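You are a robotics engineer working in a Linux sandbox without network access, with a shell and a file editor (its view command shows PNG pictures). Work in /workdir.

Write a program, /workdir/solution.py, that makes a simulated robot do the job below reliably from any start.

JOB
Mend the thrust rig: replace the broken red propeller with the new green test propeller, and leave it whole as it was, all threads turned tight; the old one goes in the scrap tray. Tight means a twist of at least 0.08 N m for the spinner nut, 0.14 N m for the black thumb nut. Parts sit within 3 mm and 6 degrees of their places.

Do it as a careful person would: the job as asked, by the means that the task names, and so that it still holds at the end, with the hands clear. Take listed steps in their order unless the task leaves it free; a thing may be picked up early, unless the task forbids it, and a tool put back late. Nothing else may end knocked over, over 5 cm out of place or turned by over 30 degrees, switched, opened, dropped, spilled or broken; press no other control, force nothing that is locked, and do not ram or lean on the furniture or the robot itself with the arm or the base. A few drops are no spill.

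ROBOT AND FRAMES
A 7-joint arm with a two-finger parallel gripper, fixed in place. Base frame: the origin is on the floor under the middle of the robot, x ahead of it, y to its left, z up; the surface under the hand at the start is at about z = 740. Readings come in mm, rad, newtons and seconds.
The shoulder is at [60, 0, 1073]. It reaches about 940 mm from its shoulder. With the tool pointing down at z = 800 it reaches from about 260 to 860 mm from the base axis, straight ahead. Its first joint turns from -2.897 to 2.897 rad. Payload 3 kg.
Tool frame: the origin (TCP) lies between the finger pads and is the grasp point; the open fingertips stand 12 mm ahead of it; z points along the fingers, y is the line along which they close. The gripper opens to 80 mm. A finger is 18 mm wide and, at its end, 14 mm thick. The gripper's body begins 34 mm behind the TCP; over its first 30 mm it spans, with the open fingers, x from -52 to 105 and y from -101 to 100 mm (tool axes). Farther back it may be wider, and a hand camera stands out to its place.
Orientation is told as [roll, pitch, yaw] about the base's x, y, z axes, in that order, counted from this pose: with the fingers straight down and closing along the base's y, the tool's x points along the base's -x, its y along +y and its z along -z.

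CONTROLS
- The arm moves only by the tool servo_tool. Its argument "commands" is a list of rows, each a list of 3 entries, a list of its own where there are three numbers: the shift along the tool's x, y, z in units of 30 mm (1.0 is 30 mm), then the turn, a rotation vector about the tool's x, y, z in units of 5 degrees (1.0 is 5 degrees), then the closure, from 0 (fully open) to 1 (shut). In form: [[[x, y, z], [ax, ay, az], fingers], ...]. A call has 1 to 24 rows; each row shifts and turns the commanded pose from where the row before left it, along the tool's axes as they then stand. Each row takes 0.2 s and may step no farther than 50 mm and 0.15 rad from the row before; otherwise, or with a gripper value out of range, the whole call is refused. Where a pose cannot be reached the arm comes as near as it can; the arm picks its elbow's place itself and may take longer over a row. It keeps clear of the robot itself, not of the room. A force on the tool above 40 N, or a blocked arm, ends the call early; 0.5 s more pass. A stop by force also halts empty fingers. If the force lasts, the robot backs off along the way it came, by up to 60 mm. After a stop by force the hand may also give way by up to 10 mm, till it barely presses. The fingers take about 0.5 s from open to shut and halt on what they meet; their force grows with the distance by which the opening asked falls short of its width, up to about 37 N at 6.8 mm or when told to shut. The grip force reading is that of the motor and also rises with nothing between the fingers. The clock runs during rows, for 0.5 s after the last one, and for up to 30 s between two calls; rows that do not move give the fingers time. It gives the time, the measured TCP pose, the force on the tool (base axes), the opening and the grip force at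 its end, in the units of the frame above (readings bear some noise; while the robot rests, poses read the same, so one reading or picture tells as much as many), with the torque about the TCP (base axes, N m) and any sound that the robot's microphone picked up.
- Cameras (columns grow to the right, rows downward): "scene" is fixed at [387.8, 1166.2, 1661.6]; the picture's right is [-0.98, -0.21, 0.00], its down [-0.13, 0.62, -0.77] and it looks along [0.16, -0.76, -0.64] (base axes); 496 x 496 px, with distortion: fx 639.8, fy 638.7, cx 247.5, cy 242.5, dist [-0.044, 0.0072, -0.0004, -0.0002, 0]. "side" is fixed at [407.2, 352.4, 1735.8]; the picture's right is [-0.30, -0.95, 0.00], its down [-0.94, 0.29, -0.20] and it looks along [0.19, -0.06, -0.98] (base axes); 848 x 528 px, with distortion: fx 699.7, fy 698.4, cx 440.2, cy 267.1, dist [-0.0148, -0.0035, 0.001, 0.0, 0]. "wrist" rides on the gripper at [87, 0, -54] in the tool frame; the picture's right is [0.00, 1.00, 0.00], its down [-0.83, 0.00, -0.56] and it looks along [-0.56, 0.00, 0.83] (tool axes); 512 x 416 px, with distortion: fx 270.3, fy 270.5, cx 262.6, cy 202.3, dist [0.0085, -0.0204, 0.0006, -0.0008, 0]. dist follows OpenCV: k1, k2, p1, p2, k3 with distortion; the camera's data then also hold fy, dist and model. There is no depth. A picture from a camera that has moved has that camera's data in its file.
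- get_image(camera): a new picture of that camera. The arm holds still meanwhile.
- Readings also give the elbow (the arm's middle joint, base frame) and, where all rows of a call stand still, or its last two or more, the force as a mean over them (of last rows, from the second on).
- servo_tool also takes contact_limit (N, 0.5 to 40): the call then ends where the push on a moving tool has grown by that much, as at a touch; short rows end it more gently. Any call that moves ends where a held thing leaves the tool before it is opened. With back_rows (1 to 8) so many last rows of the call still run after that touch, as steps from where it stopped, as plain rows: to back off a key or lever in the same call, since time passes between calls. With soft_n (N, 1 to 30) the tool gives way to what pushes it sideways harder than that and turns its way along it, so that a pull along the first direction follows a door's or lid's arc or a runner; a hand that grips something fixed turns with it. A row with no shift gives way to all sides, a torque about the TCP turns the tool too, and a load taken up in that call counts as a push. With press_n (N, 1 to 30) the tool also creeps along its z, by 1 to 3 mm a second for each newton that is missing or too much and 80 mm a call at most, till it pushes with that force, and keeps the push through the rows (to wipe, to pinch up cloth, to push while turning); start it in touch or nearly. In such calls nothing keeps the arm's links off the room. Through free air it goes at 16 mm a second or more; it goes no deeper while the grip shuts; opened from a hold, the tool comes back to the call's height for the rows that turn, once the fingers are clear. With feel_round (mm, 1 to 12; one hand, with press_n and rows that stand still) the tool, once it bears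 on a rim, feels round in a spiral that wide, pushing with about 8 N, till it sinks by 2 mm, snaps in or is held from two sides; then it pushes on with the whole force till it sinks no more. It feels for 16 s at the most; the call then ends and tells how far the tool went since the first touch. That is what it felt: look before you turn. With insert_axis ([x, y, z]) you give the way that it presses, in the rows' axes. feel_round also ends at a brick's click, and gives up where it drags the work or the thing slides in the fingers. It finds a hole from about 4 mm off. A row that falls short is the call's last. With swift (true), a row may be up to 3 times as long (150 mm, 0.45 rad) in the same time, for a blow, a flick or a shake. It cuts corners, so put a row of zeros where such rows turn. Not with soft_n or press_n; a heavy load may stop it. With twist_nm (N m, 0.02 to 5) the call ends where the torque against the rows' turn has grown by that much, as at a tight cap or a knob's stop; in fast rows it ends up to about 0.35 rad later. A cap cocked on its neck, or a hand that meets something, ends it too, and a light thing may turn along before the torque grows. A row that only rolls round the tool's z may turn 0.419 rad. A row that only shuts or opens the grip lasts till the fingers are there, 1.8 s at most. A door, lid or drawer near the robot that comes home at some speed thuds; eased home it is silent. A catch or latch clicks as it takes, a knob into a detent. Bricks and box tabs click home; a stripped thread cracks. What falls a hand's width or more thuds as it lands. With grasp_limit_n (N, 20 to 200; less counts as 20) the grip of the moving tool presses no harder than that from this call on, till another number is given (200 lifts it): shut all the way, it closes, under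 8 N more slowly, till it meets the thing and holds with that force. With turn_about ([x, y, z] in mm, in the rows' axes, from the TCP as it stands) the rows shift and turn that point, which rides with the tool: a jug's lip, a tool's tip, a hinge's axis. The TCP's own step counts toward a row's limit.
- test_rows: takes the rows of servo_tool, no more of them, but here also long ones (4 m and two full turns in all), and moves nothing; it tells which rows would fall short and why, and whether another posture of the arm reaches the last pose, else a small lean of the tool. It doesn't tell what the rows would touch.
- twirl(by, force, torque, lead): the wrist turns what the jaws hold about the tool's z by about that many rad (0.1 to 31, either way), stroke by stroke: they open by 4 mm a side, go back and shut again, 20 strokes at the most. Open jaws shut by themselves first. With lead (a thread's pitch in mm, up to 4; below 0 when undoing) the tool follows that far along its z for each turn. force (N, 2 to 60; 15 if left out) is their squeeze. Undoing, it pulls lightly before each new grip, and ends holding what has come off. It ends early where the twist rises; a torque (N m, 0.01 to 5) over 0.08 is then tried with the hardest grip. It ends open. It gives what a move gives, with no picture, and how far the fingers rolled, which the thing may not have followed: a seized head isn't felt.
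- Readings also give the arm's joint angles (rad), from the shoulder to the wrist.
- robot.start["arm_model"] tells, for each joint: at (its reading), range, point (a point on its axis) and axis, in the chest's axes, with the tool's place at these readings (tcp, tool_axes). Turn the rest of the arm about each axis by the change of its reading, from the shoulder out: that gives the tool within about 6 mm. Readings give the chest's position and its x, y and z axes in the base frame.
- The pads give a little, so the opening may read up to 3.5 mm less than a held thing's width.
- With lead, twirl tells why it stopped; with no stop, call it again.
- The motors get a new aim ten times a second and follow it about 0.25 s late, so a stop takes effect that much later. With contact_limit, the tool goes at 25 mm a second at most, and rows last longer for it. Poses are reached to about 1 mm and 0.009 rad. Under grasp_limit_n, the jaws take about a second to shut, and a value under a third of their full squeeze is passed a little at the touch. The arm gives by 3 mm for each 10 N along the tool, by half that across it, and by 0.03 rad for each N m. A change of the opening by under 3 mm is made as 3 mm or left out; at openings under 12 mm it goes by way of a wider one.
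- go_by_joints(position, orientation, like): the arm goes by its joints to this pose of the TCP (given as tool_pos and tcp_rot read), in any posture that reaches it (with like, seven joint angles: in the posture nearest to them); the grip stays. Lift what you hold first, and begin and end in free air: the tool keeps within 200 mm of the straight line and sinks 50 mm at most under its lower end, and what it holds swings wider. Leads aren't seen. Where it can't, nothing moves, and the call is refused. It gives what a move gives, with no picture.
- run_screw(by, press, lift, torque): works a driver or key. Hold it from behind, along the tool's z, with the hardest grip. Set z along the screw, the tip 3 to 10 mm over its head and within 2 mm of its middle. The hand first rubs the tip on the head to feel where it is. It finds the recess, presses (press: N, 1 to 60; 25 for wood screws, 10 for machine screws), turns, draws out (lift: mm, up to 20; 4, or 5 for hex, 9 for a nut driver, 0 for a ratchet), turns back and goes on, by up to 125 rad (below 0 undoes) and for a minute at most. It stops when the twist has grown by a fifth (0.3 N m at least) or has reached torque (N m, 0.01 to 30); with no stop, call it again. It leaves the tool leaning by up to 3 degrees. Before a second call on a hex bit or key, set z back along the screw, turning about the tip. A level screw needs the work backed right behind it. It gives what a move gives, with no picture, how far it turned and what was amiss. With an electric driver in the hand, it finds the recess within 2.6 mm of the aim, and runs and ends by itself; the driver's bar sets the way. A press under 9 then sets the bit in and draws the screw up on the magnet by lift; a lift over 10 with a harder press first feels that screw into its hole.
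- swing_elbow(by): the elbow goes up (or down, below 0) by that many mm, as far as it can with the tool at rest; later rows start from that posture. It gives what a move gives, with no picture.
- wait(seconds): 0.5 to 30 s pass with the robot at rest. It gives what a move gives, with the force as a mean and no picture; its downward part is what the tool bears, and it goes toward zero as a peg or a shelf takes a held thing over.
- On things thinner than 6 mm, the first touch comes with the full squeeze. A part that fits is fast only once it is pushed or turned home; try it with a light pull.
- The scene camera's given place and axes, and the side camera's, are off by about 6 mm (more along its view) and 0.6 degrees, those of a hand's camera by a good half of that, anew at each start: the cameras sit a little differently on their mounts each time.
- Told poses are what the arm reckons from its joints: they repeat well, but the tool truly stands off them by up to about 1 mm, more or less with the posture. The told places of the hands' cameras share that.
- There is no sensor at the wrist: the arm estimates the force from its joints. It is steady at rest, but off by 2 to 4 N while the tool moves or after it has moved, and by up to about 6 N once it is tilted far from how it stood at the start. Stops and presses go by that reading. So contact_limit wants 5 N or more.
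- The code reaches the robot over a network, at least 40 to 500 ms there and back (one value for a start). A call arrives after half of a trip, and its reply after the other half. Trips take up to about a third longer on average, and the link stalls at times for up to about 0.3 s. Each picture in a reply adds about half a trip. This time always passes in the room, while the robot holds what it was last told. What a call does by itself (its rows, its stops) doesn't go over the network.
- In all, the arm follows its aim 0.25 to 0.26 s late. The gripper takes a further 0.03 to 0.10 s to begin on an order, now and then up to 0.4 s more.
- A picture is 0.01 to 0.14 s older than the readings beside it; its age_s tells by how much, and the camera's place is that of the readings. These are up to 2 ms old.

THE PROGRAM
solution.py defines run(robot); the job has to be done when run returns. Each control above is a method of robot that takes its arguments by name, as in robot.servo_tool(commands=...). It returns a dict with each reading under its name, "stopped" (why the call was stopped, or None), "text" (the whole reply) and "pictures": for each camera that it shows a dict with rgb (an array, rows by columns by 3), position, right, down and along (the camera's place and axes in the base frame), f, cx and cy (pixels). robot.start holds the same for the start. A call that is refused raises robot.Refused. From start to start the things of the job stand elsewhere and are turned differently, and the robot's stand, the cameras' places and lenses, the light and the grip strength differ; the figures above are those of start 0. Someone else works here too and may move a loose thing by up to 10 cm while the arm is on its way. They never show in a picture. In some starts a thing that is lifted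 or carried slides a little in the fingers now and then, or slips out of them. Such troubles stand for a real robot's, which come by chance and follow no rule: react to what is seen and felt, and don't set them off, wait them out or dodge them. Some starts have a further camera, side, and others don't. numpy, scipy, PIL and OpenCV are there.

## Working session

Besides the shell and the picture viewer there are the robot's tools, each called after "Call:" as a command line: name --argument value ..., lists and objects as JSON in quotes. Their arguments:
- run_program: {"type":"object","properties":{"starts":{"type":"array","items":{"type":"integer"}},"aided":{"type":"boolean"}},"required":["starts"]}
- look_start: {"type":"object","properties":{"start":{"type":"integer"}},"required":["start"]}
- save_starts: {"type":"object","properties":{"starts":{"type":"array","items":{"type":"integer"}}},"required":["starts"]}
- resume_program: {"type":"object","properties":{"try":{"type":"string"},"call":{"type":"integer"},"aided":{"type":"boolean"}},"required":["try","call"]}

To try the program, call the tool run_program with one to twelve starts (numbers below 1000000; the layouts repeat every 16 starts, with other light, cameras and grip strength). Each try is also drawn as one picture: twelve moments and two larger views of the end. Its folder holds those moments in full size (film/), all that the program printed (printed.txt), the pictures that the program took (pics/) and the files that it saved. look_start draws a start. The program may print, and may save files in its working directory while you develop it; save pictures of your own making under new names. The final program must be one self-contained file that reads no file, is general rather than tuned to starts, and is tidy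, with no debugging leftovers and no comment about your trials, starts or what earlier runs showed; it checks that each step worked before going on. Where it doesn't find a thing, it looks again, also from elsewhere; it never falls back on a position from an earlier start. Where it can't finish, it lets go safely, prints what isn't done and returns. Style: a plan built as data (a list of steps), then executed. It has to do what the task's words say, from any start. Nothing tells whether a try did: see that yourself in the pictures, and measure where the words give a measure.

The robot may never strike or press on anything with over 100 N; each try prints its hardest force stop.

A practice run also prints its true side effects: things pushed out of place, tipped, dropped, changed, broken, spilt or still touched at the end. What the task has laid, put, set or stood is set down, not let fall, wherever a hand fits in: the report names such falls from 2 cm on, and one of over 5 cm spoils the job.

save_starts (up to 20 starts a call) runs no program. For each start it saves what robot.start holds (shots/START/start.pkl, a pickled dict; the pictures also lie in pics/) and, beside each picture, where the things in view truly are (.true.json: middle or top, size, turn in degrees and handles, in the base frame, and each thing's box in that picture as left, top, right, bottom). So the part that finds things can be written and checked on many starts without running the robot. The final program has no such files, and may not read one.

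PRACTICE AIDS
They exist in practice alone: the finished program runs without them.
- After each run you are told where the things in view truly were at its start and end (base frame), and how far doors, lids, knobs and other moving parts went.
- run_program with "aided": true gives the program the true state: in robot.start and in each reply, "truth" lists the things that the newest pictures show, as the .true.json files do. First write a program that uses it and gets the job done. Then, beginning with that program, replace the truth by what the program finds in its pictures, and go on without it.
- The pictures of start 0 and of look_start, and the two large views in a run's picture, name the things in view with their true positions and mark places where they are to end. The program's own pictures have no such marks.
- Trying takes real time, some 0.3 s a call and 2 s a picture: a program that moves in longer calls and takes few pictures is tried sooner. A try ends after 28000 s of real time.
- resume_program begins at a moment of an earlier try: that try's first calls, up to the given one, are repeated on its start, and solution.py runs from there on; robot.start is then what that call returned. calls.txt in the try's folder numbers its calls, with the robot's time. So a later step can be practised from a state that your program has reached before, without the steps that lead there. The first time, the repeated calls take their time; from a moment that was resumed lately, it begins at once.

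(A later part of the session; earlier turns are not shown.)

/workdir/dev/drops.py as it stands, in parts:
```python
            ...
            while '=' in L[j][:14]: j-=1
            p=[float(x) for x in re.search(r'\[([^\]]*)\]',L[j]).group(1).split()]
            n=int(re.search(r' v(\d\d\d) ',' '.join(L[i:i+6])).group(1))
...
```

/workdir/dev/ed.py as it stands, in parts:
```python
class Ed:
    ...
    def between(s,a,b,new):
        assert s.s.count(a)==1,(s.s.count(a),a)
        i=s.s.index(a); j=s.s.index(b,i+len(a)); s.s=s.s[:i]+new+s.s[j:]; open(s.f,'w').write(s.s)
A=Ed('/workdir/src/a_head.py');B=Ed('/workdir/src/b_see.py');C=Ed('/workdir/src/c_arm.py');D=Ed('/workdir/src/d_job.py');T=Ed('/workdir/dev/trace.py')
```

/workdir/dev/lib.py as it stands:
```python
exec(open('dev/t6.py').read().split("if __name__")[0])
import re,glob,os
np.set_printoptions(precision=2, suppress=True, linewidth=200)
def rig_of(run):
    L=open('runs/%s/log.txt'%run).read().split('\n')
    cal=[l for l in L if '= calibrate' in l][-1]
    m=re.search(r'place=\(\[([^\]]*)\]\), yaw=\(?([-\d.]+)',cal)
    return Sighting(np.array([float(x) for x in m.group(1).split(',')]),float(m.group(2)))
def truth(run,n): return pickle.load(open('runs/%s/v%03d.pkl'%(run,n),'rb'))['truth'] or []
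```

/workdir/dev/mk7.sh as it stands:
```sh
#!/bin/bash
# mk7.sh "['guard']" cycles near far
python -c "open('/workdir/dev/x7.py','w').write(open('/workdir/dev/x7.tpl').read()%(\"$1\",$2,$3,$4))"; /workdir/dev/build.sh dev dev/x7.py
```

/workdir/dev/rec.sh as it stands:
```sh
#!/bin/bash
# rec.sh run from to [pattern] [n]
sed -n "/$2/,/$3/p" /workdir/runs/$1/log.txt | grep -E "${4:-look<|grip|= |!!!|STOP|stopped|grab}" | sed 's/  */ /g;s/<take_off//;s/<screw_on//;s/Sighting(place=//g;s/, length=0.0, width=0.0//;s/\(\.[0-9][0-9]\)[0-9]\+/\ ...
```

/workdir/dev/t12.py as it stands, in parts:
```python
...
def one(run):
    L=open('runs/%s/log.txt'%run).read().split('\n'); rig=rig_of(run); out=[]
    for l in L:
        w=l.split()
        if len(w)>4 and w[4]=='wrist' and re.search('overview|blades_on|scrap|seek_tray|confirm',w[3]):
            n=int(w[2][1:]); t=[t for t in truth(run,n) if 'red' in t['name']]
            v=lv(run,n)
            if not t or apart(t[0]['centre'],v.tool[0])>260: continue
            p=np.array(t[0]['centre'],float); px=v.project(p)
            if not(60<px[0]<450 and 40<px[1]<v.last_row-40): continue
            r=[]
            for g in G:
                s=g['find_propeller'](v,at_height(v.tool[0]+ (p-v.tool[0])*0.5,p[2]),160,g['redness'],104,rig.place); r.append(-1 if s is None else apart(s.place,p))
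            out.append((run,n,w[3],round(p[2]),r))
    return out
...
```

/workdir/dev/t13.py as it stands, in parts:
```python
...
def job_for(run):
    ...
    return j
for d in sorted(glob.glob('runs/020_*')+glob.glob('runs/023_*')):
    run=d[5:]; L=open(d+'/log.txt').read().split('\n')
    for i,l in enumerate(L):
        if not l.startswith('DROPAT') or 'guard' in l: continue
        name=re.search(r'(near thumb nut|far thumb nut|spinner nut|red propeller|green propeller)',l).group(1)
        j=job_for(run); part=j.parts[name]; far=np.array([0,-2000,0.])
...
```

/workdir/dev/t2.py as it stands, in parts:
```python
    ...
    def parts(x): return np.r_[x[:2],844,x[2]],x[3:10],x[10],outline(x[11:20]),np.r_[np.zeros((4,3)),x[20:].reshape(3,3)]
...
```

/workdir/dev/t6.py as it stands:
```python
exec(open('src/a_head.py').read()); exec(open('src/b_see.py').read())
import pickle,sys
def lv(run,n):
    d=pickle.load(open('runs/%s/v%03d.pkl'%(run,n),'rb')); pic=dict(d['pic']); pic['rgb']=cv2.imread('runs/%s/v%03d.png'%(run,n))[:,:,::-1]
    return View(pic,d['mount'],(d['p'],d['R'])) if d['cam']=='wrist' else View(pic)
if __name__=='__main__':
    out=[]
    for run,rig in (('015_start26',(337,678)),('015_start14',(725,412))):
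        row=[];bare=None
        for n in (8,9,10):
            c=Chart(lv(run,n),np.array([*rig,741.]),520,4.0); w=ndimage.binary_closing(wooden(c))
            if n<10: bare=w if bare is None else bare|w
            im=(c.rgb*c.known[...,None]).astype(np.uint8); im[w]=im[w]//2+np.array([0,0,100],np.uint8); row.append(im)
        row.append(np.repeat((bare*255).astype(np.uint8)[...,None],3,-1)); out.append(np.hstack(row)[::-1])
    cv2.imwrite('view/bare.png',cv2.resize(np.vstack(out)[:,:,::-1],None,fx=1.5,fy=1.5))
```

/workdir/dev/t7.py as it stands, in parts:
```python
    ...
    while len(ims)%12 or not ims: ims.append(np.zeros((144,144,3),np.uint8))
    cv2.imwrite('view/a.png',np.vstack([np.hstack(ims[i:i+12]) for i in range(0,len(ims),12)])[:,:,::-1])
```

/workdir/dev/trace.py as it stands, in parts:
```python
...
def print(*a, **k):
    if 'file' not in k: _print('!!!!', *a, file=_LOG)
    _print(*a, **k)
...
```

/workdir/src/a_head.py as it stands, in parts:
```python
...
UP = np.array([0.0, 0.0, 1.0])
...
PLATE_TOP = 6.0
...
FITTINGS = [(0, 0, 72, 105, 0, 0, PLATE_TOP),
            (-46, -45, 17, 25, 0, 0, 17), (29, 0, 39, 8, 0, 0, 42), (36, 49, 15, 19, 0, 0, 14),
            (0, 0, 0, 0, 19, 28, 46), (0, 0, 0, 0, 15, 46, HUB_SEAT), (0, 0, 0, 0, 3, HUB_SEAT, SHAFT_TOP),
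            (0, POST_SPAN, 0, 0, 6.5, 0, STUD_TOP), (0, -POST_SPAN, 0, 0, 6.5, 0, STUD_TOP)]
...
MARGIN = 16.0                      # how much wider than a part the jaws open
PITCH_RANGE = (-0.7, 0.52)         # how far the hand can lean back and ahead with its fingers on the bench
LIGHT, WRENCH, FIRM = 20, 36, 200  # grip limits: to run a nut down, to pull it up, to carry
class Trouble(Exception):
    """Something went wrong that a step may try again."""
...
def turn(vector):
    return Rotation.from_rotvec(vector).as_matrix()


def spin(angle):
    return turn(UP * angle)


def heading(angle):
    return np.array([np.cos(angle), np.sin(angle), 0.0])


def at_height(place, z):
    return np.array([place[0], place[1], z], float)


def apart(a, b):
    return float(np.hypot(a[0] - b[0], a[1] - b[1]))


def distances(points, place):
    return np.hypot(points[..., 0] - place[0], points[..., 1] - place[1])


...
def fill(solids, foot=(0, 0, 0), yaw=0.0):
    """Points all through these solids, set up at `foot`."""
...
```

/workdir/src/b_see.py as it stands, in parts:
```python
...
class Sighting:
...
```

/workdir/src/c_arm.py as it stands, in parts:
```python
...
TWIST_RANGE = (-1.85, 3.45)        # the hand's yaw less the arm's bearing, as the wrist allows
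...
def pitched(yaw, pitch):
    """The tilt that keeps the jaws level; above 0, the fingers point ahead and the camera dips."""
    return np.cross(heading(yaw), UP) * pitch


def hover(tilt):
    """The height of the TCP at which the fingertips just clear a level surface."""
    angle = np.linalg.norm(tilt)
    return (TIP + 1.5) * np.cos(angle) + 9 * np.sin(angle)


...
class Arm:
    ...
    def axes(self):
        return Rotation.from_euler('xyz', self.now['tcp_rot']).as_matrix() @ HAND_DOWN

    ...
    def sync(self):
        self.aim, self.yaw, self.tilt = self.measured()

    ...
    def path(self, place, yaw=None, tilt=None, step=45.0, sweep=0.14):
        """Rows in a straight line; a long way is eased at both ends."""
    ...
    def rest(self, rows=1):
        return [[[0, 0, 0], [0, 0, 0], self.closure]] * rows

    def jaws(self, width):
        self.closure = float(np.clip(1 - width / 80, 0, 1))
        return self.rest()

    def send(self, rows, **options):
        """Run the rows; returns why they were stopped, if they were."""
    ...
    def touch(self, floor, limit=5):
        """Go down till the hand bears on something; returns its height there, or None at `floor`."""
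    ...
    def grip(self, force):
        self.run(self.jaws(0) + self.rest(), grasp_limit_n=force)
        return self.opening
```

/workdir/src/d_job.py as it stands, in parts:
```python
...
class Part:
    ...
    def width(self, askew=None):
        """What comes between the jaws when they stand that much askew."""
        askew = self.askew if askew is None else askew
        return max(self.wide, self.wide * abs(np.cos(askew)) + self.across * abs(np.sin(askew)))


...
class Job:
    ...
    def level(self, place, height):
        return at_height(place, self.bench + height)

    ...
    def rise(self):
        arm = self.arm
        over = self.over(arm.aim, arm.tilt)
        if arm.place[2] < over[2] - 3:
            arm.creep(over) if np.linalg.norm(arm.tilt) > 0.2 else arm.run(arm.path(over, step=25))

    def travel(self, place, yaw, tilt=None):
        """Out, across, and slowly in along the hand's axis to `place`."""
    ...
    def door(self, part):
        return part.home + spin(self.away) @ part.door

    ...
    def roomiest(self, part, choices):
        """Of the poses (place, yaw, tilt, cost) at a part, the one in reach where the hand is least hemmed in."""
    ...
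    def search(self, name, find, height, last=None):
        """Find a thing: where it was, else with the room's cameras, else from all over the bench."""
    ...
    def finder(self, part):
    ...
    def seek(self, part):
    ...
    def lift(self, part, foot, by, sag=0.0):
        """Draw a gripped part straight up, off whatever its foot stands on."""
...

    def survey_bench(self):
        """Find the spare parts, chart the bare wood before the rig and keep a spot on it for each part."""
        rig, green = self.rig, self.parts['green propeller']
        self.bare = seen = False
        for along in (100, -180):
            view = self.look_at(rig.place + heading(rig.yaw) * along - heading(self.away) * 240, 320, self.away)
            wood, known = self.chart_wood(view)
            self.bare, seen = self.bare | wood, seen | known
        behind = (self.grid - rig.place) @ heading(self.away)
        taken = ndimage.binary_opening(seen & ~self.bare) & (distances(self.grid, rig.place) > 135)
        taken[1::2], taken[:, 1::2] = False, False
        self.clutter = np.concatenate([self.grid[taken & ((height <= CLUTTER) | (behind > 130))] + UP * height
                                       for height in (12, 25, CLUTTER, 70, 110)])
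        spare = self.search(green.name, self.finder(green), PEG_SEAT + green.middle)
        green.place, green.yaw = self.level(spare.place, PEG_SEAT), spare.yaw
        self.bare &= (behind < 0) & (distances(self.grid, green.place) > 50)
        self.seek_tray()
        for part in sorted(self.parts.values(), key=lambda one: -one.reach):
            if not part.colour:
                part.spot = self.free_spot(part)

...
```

```bash
cd /workdir; cat > dev/t14.py <<'E'
# offline: spots chosen in each layout
exec(open('dev/t13.py').read().split("for d in sorted")[0])
out=[]
for lay in range(16):
    cands=[d[5:] for d in sorted(glob.glob('runs/02[3678]_*')) if int(d.split('start')[1])%16==lay and 'survey_bench' in open(d+'/log.txt').read()]
    run=cands[-1]; L=open('runs/%s/log.txt'%run).read().split('\n'); j=job_for(run)
    views=iter([lv(run,int(l.split()[2][1:])) for l in L if 'look<look_at<survey_bench' in l]); keep=[]
    def look_at(*a): keep.append(next(views)); return keep[-1]
    j.look_at=look_at
    g=[l for l in L if '= find_propeller (' in l or '= find_propeller S' in l][0]; t=[l for l in L if '= find_tray S' in l][0]
    P=lambda l:Sighting(np.array([float(x) for x in re.search(r'\[([^\]]*)\]',l).group(1).split(',')]),float(re.search(r'yaw=\(?([-\d.]+)',l).group(1)))
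    j.search=lambda name,*a:P(t) if 'tray' in name else P(g)
    j.survey_bench()
    im=np.dstack([j.bare*150]*3).astype(np.uint8); px=lambda p:tuple(int(round(v)) for v in (p-j.grid[0,0])[:2]/4)
    r=distances(j.grid,j.arm.shoulder); im[(abs(r-370)<2)|(abs(r-730)<2)]=(255,100,0)
    for p in fill(FITTINGS[:1],j.rig.place,j.away): im[px(p)[::-1]]=(90,60,60)
    for p in j.parts.values():
        if p.spot is not None: cv2.circle(im,px(p.spot),int(p.reach/4),(0,255,255) if p is j.guard else (255,255,255) if not p.along else (0,0,255),1)
    cv2.circle(im,px(j.parts['green propeller'].place),16,(0,255,0),1)
    M=cv2.getRotationMatrix2D((130,130),np.degrees(j.away)+90,1); im=cv2.warpAffine(im,M,(261,261))[105:261,15:246,:][:,::-1].copy()
    cv2.putText(im,str(lay),(3,14),0,0.5,(255,0,255)); out.append(im)
    print(lay,[(spin(-j.away)@(p.spot-j.rig.place))[:2].round().astype(int).tolist() for p in j.parts.values() if p.spot is not None])
cv2.imwrite('view/a.png',cv2.resize(np.vstack([np.hstack(out[i:i+4]) for i in range(0,16,4)]),None,fx=1.5,fy=1.5))
E
python dev/t14.py
```

```text
0 [[-148, 156], [-148, -156], [-200, 0], [-240, 156]]
1 [[-172, 168], [-248, -140], [-200, 12], [-264, 160]]
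2 [[-212, 160], [-224, -156], [-200, 0], [-204, -248]]
3 [[-228, 156], [-68, -284], [-200, 0], [-288, -132]]
4 [[-228, 156], [-268, -144], [-200, 0], [-64, -320]]
5 [[-148, -156], [-212, 160], [-200, 0], [-240, -156]]
6 [[-148, -156], [-68, -204], [-200, 0], [-212, 160]]
7 [[-152, -156], [-228, 156], [-200, 0], [-244, -152]]
8 [[-124, -176], [-153, 152], [-204, -1], [-215, -159]]
9 [[-148, 156], [-212, -160], [-200, 0], [-240, 156]]
10 [[-153, 153], [-246, 155], [-204, 0], [-156, 246]]
11 [[-148, 156], [-228, -156], [-200, 0], [-240, 156]]
12 [[-148, -156], [-148, 156], [-200, 0], [-68, -204]]
13 [[-157, 151], [-249, 151], [-200, -1], [-67, -296]]
14 [[-212, 160], [-216, -160], [-200, 0], [-300, 124]]
15 [[-153, 152], [-150, -156], [-201, -3], [-246, 149]]
```

View /workdir/view/a.png

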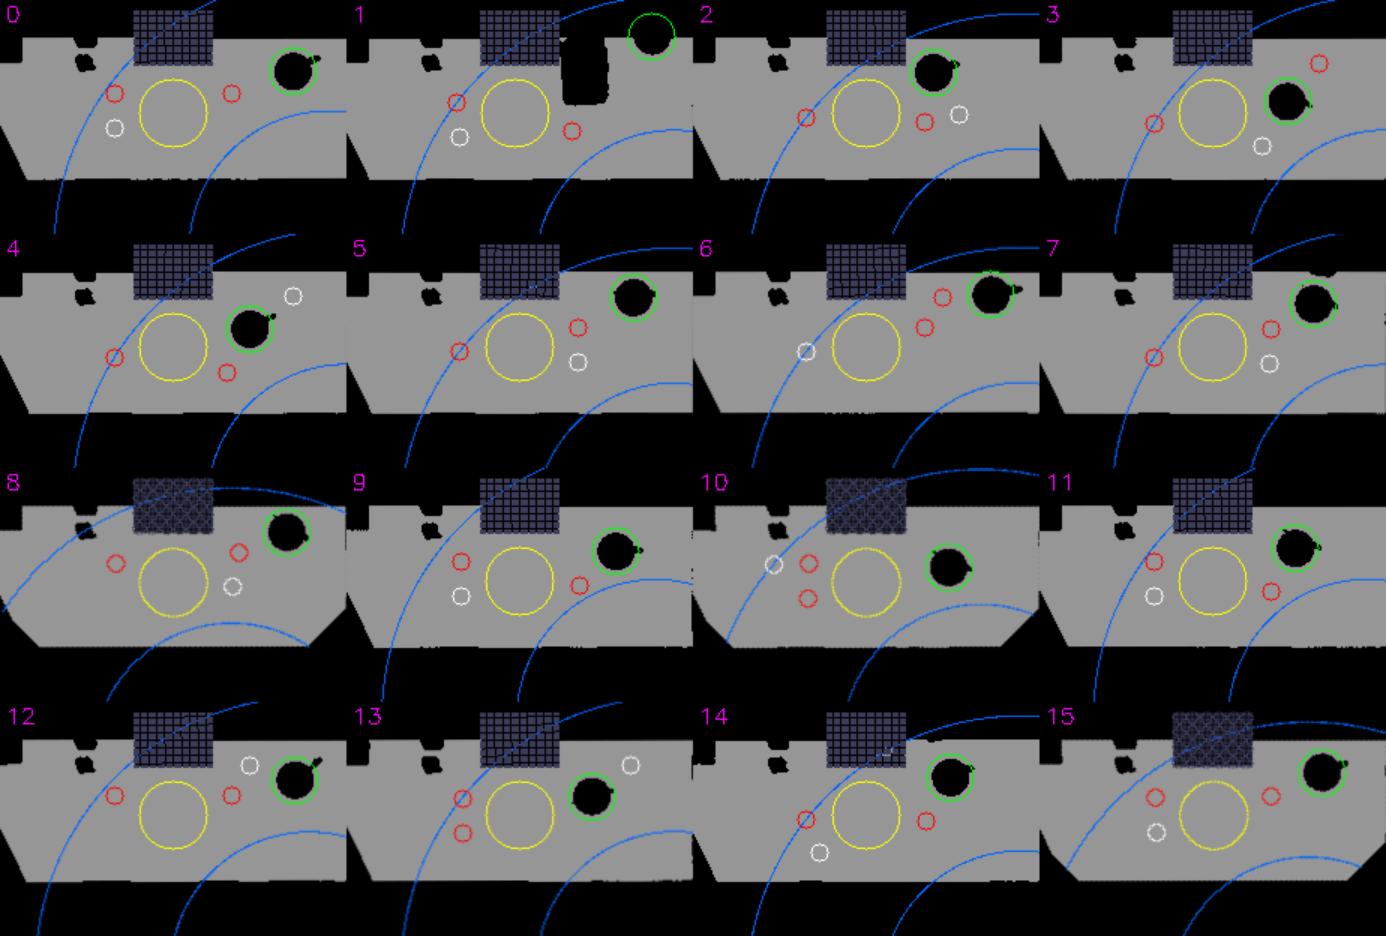

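```bash
cd /workdir; dev/rec.sh 028_start4 'DROPAT 6' 'Stopped' 'look<|= |!!!|grip|look wrist' 34 | cut -c1-165; python - <<'E'
exec(open('dev/lib.py').read())
last=None
for n in range(1,260):
    try: T=truth('028_start4',n)
    except Exception: break
    for t in T:
        if 'peg' in t['name'] and t['centre']!=last: last=t['centre']; print(n,last,t['yaw'])
E
```

```text
1039 1931.5 v248 look<look_at<confirm wrist [('green tes', [590, 459, 748], -144, 31)]
 = find_propeller ([596.92, 461.72, 745.7 ]), yaw=-2.52, score=(0.56), length=(131.66), width=(18.63))
1042 1934.2 v249 look<overviews<find_fallen wrist [('green tes', [590, 459, 748], -144, 31)]
 = find_propeller ([594.71, 461.99, 750.7 ]), yaw=-2.51, score=(0.56), length=(128.56), width=(18.01))
 = roomiest (([596.92, 461.72, 759.2 ]), -0.07, ([-0., -0., 0.]))
 = touch 760.2
1051 1952.4 grip<grab<lay_free grasp=200 [600.7 462. 767.7] y-0.08 [ 0. -1.1] F [-0.2 -2.5 8. ] op 4.3 g 46.1 
1052 1952.4 v250 look<grab<lay_free wrist [('green tes', [585, 465, 755], 167, 23)]
1054 1954.4 v251 look<grab<lay_free wrist [('green tes', [584, 464, 757], 168, 34)]
 = roomiest (([410.91, 153.05, 767.7 ]), (-0.07), ([ 0. , -0.02, 0. ]))
!!!! recover 6: the green propeller slipped from the fingers
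1057 1964.1 v252 look wrist [('green tes', [392, 156, 782], 174, 65)]
1061 1973.5 v253 look<look_at<confirm wrist [('green tes', [398, 169, 747], 114, 90)]
 = find_propeller ([390.61, 187.26, 745.7 ]), yaw=1.99, score=(0.99), length=(103.40), width=(15.51))
1063 1975.2 v254 look<look_at<confirm wrist [('green tes', [398, 169, 747], 114, 90)]
 = find_propeller ([390.7, 186.8, 745.7]), yaw=1.99, score=(0.99), length=(107.17), width=(15.13))
 = roomiest (([390.7, 186.8, 754.4]), (1.99), ([ 0., -0., 0.]))
1066 1982.6 v255 look<look_at<come_close wrist [('green tes', [398, 169, 747], 114, 90)]
 = find_propeller ([397.96, 167.15, 745.7 ]), yaw=1.98, score=(1.0), length=(125.01), width=(9.86))
!!!! recover 6: the green propeller is not where it was seen
1067 1982.6 v256 look wrist [('green tes', [398, 169, 747], 114, 90)]
1071 1991.4 v257 look<look_at<confirm wrist [('green tes', [398, 169, 747], 114, 90)]
 = find_propeller ([391.02, 186.6 , 745.7 ]), yaw=1.99, score=(0.99), length=(104.97), width=(15.11))
 = roomiest (([391.02, 186.6 , 754.4 ]), (1.99), ([ 0., -0., 0.]))
1074 1998.9 v258 look<look_at<come_close wrist [('green tes', [398, 169, 747], 114, 90)]
 = find_propeller ([398.21, 167.32, 745.7 ]), yaw=1.98, score=(1.0), length=(125.65), width=(9.89))
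!!!! recover 6: the green propeller is not where it was seen
1075 1998.9 v259 look wrist [('green tes', [398, 169, 747], 114, 90)]
1079 2008.1 v260 look<look_at<confirm wrist [('green tes', [398, 169, 747], 114, 90)]
 = find_propeller ([390.99, 186.59, 745.7 ]), yaw=1.99, score=(0.99), length=(104.97), width=(15.06))
 = roomiest (([390.99, 186.59, 754.4 ]), (1.99), ([ 0., -0., 0.]))
1082 2015.6 v261 look<look_at<come_close wrist [('green tes', [398, 169, 747], 114, 90)]
 = find_propeller ([398.16, 167.24, 745.7 ]), yaw=1.98, score=(1.0), length=(124.73), width=(9.97))
!!!! recover 6: the green propeller is not where it was seen
1 [528.0, 253.0, 753.0] -72.0
77 [541.0, 254.0, 753.0] -87.0
```

```bash
cd /workdir; python - <<'E'
exec(open('dev/lib.py').read())
for n in range(50,79):
    for t in truth('028_start4',n):
        if 'peg' in t['name']: print(n,t['centre'],end='; ')
E
echo; dev/rec.sh 028_start4 'DROPAT 0' 'v077' 'look<|roomiest|!!!|grip|look wrist|carry|STOP' 40 | cut -c1-150
```

```text
50 [528.0, 253.0, 753.0]; 51 [528.0, 253.0, 753.0]; 52 [528.0, 253.0, 753.0]; 53 [528.0, 253.0, 753.0]; 54 [528.0, 253.0, 753.0]; 55 [528.0, 253.0, 753.0]; 56 [528.0, 253.0, 753.0]; 57 [528.0, 253.0, 753.0]; 58 [528.0, 253.0, 753.0]; 59 [528.0, 253.0, 753.0]; 60 [528.0, 253.0, 753.0]; 61 [528.0, 253.0, 753.0]; 62 [528.0, 253.0, 753.0]; 63 [528.0, 253.0, 753.0]; 64 [528.0, 253.0, 753.0]; 65 [528.0, 253.0, 753.0]; 66 [528.0, 253.0, 753.0]; 67 [528.0, 253.0, 753.0]; 68 [528.0, 253.0, 753.0]; 69 [528.0, 253.0, 753.0]; 70 [528.0, 253.0, 753.0]; 71 [528.0, 253.0, 753.0]; 72 [528.0, 253.0, 753.0]; 73 [528.0, 253.0, 753.0]; 74 [528.0, 253.0, 753.0]; 75 [528.0, 253.0, 753.0]; 76 [528.0, 253.0, 753.0]; 77 [541.0, 254.0, 753.0]; 78 [541.0, 254.0, 753.0]; 
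 316 640.7 v064 look<look_at<confirm wrist [('green tes', [556, 462, 746], -120, 16), ('p guard', [475, 462, 751], -90, 0)]
 319 643.8 v065 look<overviews<find_fallen wrist [('green tes', [556, 462, 746], -120, 16)]
 = roomiest (([551.89, 453.46, 759.2 ]), 1.06, ([ 0., -0., 0.]))
 328 664.6 grip<grab<lay_free grasp=200 [551.5 453.7 757.3] y1.06 [-0.2 0.2] F [-0.4 -2. 1.9] op 13.5 g 46.0 
 329 664.6 v066 look<grab<lay_free wrist [('green tes', [555, 462, 748], -122, 3), ('p guard', [479, 461, 751], -90, 0)]
 331 666.6 v067 look<grab<lay_free wrist [('green tes', [555, 462, 755], -122, 3), ('p guard', [479, 461, 751], -90, 0)]
 = roomiest (([407.22, 153.4 , 757.3 ]), (1.06), ([-0., 0., 0.]))
 332 672.8 carry<lower_onto<set_aside [431.9 202.1 820.2] y1.06 [-0.2 0.1] F [ 1.1 -1.7 -0.3] op 13.3 g 46.0 
 333 675.0 carry<lower_onto<set_aside [407.4 152.2 784.6] y1.06 [-0.3 0.1] F [-0.8 -1.5 -0.6] op 13.3 g 45.9 
 339 687.8 v068 look<set_aside<lay_free wrist [('green tes', [412, 160, 745], -121, 2)]
 342 691.5 v069 look<set_aside<lay_free wrist [('green tes', [413, 161, 744], -121, 0)]
 348 701.9 v070 look<look_at<confirm wrist [('green tes', [413, 161, 744], -121, 0)]
 = roomiest (([410.25, 156.44, 754.4 ]), (1.04), ([ 0., -0., 0.]))
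 351 707.6 v071 look<look_at<come_close wrist [('green tes', [413, 161, 744], -121, 0)]
 354 712.6 v072 look<locate_hub<pick_propeller wrist [('green tes', [413, 161, 744], -121, 0)]
 357 717.0 v073 look<locate_hub<pick_propeller wrist [('green tes', [413, 161, 744], -121, 0)]
 358 719.0 grip_top<pick_propeller<hold [412.9 159.9 778.3] y1.04 [ 0. -0.] F [-1.3 -2.3 0.8] op 28.4 g 0.0 
 359 721.0 creep<grip_top<pick_propeller conta=12 [413.4 160.1 754.5] y1.04 [ 0.1 -0.1] F [ 0.6 -0.7 -1.9] op 28.4 g 0.1 
 360 722.5 settle<grip_top<pick_propeller [412.7 160.6 754.8] y1.04 [ 0.1 -0.1] F [ 0.5 -1.8 -0.7] op 28.4 g 0.0 
 361 724.1 settle<grip_top<pick_propeller [412.6 159.5 754.2] y1.04 [ 0.1 -0.1] F [-1.5 -2.8 -1.4] op 28.4 g 0.1 
 362 725.5 grip<shut_on<grip_top grasp=200 [412.6 159.5 754.1] y1.05 [ 0.1 -0.1] F [-1.3 -1.8 -0.9] op 0.0 g 32.4 
!!!! recover 0: the jaws did not get the green propeller
 363 725.5 v074 look wrist 
 368 737.6 v075 look<look_at<confirm wrist 
 373 745.2 v076 look<look_at<confirm wrist [('green tes', [487, 280, 747], -89, 90), ('black thu', [415, 313, 746], -72, 0), ('p peg', [528, 253, 753]
 = roomiest (([488.62, 300.52, 754.2 ]), 1.91, ([ 0., 0., -0.]))
 381 764.9 grip<grab<lay_free grasp=200 [489. 301.3 752.5] y1.92 [ 0.1 -0.1] F [ 1.1 -2.5 -0.5] op 2.0 g 45.5 
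 382 764.9 v077 look<grab<lay_free wrist [('green tes', [496, 283, 752], -70, 118), ('black thu', [415, 313, 746], -72, 0), ('p peg', [541, 254, 753],
```

```bash
cd /workdir; cat > /tmp/e.py <<'E'
exec(open('dev/ed.py').read())
A("(-46, -45, 17, 25, 0, 0, 17)","(-46, -45, 17, 25, 0, 0, 18)")
D("def roomiest(self, part, choices):","def roomiest(self, part, choices, shut=False):")
D("opening = part.width(None if self.held else part.yaw - yaw) + MARGIN","opening = 0 if shut else part.width(None if self.held else part.yaw - yaw) + MARGIN")
D.between("        again = self.finder(part)(self.look_at(seen.place, over, yaw)","    # ------------------------------------------------------------ holding","""        for _ in range(3):
            last, seen = seen, self.finder(part)(self.look_at(seen.place, over, yaw), seen.place, 40)
            if seen is None:
                break
            if apart(seen.place, last.place) < 7:
                return seen
        raise Trouble(f'the {part.name} is not where it was seen')

""")
D("""        \"\"\"Bare wood in easy reach, clear of the rig, of the edges and of the other parts and their spots.\"\"\"""",
  """        \"\"\"Bare wood in easy reach, clear of the rig, the way to it, the edges and the other parts and their spots.\"\"\"""")
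D("""        worth = np.minimum(spare, 40) + 3 * np.minimum(spare - 12, 0) - 0.1 * away
""","""        in_the_way = np.maximum(part.reach + 90 - distances(self.grid, self.door(self.guard)), 0)
        worth = np.minimum(spare, 40) + 3 * np.minimum(spare - 12, 0) - 0.1 * away - in_the_way
""")
D("self.grab(part, self.seek(part))","self.grab(part, self.seek_clear(part))")
D.between("    def grab(self","    def lay_free","""    def reach_for(self, part, seen, grips, shut=False):
        \"\"\"Bring the fingertips down round a part that lies anyhow, or shut onto its top; returns its foot.

        Of the grips (yaw, pitch, cost) the roomiest is taken, and one that came to nothing is not soon taken again.
        \"\"\"
        arm, solids = self.arm, self.solids(part)

        def ground(place):
            under = solids[(distances(solids, place) < 4) & (solids[:, 2] < self.bench + 45), 2]
            return at_height(place, under.max(initial=self.bench))

        sight = seen.place - seen.eye
        foot = ground(seen.place + sight * (ground(seen.place)[2] + part.middle - seen.place[2]) / sight[2])
        choices = []
        for (yaw, pitch, cost), higher in product(grips, (part.tall,) if shut else (0, PLATE_TOP - 1)):
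            tilt = pitched(yaw, pitch)
            place = foot + UP * (hover(tilt) + higher) - heading(yaw) * 3 * np.sin(pitch)
            again = sum(apart(place, at) < 15 and abs(yaw - at_yaw) < 0.5 and np.linalg.norm(tilt - at_tilt) < 0.2
                        for at, at_yaw, at_tilt in self.vain_grips)
            choices.append((place, yaw, tilt, cost + 6 * higher + 40 * again))
        place, yaw, tilt = self.roomiest(part, choices, shut)
        self.vain_grips.append((place, yaw, tilt))
        self.rise()
        arm.run(arm.jaws(0 if shut else part.width(part.yaw - yaw) + MARGIN))
        self.travel(place + turn(tilt) @ UP * 14, yaw, tilt)
        arm.send(arm.path(place + turn(tilt) @ UP * 2, step=1.5) + arm.rest(), contact_limit=7)
        arm.touch(self.bench + hover(tilt))
        return foot

    def free_grips(self, seen, askew=None):
        \"\"\"Grips at all pitches, and at all yaws or else at these angles to the part's line.\"\"\"
        bearing = self.arm.bearing(seen.place)
        yaws = ([(seen.yaw + half * np.pi + off, 60 * abs(off)) for half in range(-2, 4) for off in askew] if askew
                else [(bearing + more, 0) for more in np.arange(*TWIST_RANGE, 0.2)])
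        return [(yaw, pitch, cost + 20 * abs(pitch) + abs(yaw - bearing))
                for yaw, cost in yaws for pitch in (*PITCH_RANGE, -0.5, -0.3, -0.15, 0, 0.15, 0.35)]

    def grab(self, part, seen, grips=None):
        grips = grips or self.free_grips(seen, part.colour and (0, -0.35, 0.35, -0.7, 0.7))
        foot = self.reach_for(part, seen, grips)
        if not 1.5 < self.arm.grip(FIRM) < part.wide + 10:
            raise Trouble(f'the jaws did not get the {part.name}')
        self.lift(part, foot, 8, sag=0.25 * part.reach)
        self.vain_grips.clear()

    def seek_clear(self, part):
        \"\"\"Seek a loose part. A propeller at the rig is too flat to grip there, so the fingertips draw it forward.\"\"\"
        arm, seen = self.arm, self.seek(part)
        for _ in range(3):
            if not part.colour or apart(seen.place, self.rig.place) > 135:
                break
            foot = self.reach_for(part, seen, self.free_grips(seen), shut=True)
            way = heading(self.away) * np.dot(self.door(part) - foot, heading(self.away))
            arm.send(arm.path(arm.aim + way, step=4.0), press_n=7, insert_axis=(-arm.axes[2]).tolist())
            arm.sync()
            part.place = self.level(foot + way, 0)
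            seen = self.seek(part)
        return seen

""")
D("""            seen = self.seek(part)
            if (apart(seen.place, self.rig.place) > 205 and""","""            seen = self.seek_clear(part)
            if (apart(seen.place, self.rig.place) > (135 if part.colour else 205) and""")
E
python /tmp/e.py; grep -n "        arm.sync()$" src/d_job.py | head -3; python dev/t14.py; dev/mk7.sh "['red propeller','green propeller']" 7 15 110
```

```text
99:        arm.sync()
139:        arm.sync()
342:        arm.sync()
0 [[-148, -156], [-220, -96], [-212, 172], [-264, 20]]
1 [[-232, -84], [-264, 20], [-212, 172], [-244, -176]]
2 [[-204, -104], [-264, -24], [-224, 168], [-224, -196]]
3 [[-236, -80], [-276, 4], [-240, 160], [-68, -284]]
4 [[-224, -92], [-268, 0], [-236, 160], [-64, -320]]
5 [[-176, 124], [-248, 64], [-216, -172], [-276, -24]]
6 [[-176, 124], [-248, 63], [-188, -180], [-260, -37]]
7 [[-156, -148], [-228, -88], [-236, 160], [-268, 1]]
8 [[-175, -125], [-246, -66], [-213, 172], [-269, 25]]
9 [[-176, -124], [-248, -64], [-212, 172], [-276, 24]]
10 [[-215, -96], [-266, -6], [-212, 172], [-67, -311]]
11 [[-188, -112], [-256, -48], [-212, 172], [-296, 36]]
12 [[-148, -156], [-220, -92], [-212, 172], [-68, -204]]
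13 [[-232, -85], [-268, 3], [-213, 171], [-67, -296]]
14 [[-184, -112], [-256, -48], [-224, 168], [-228, -196]]
15 [[-175, -125], [-246, -66], [-212, 172], [-269, 25]]
1893 solution.py
```

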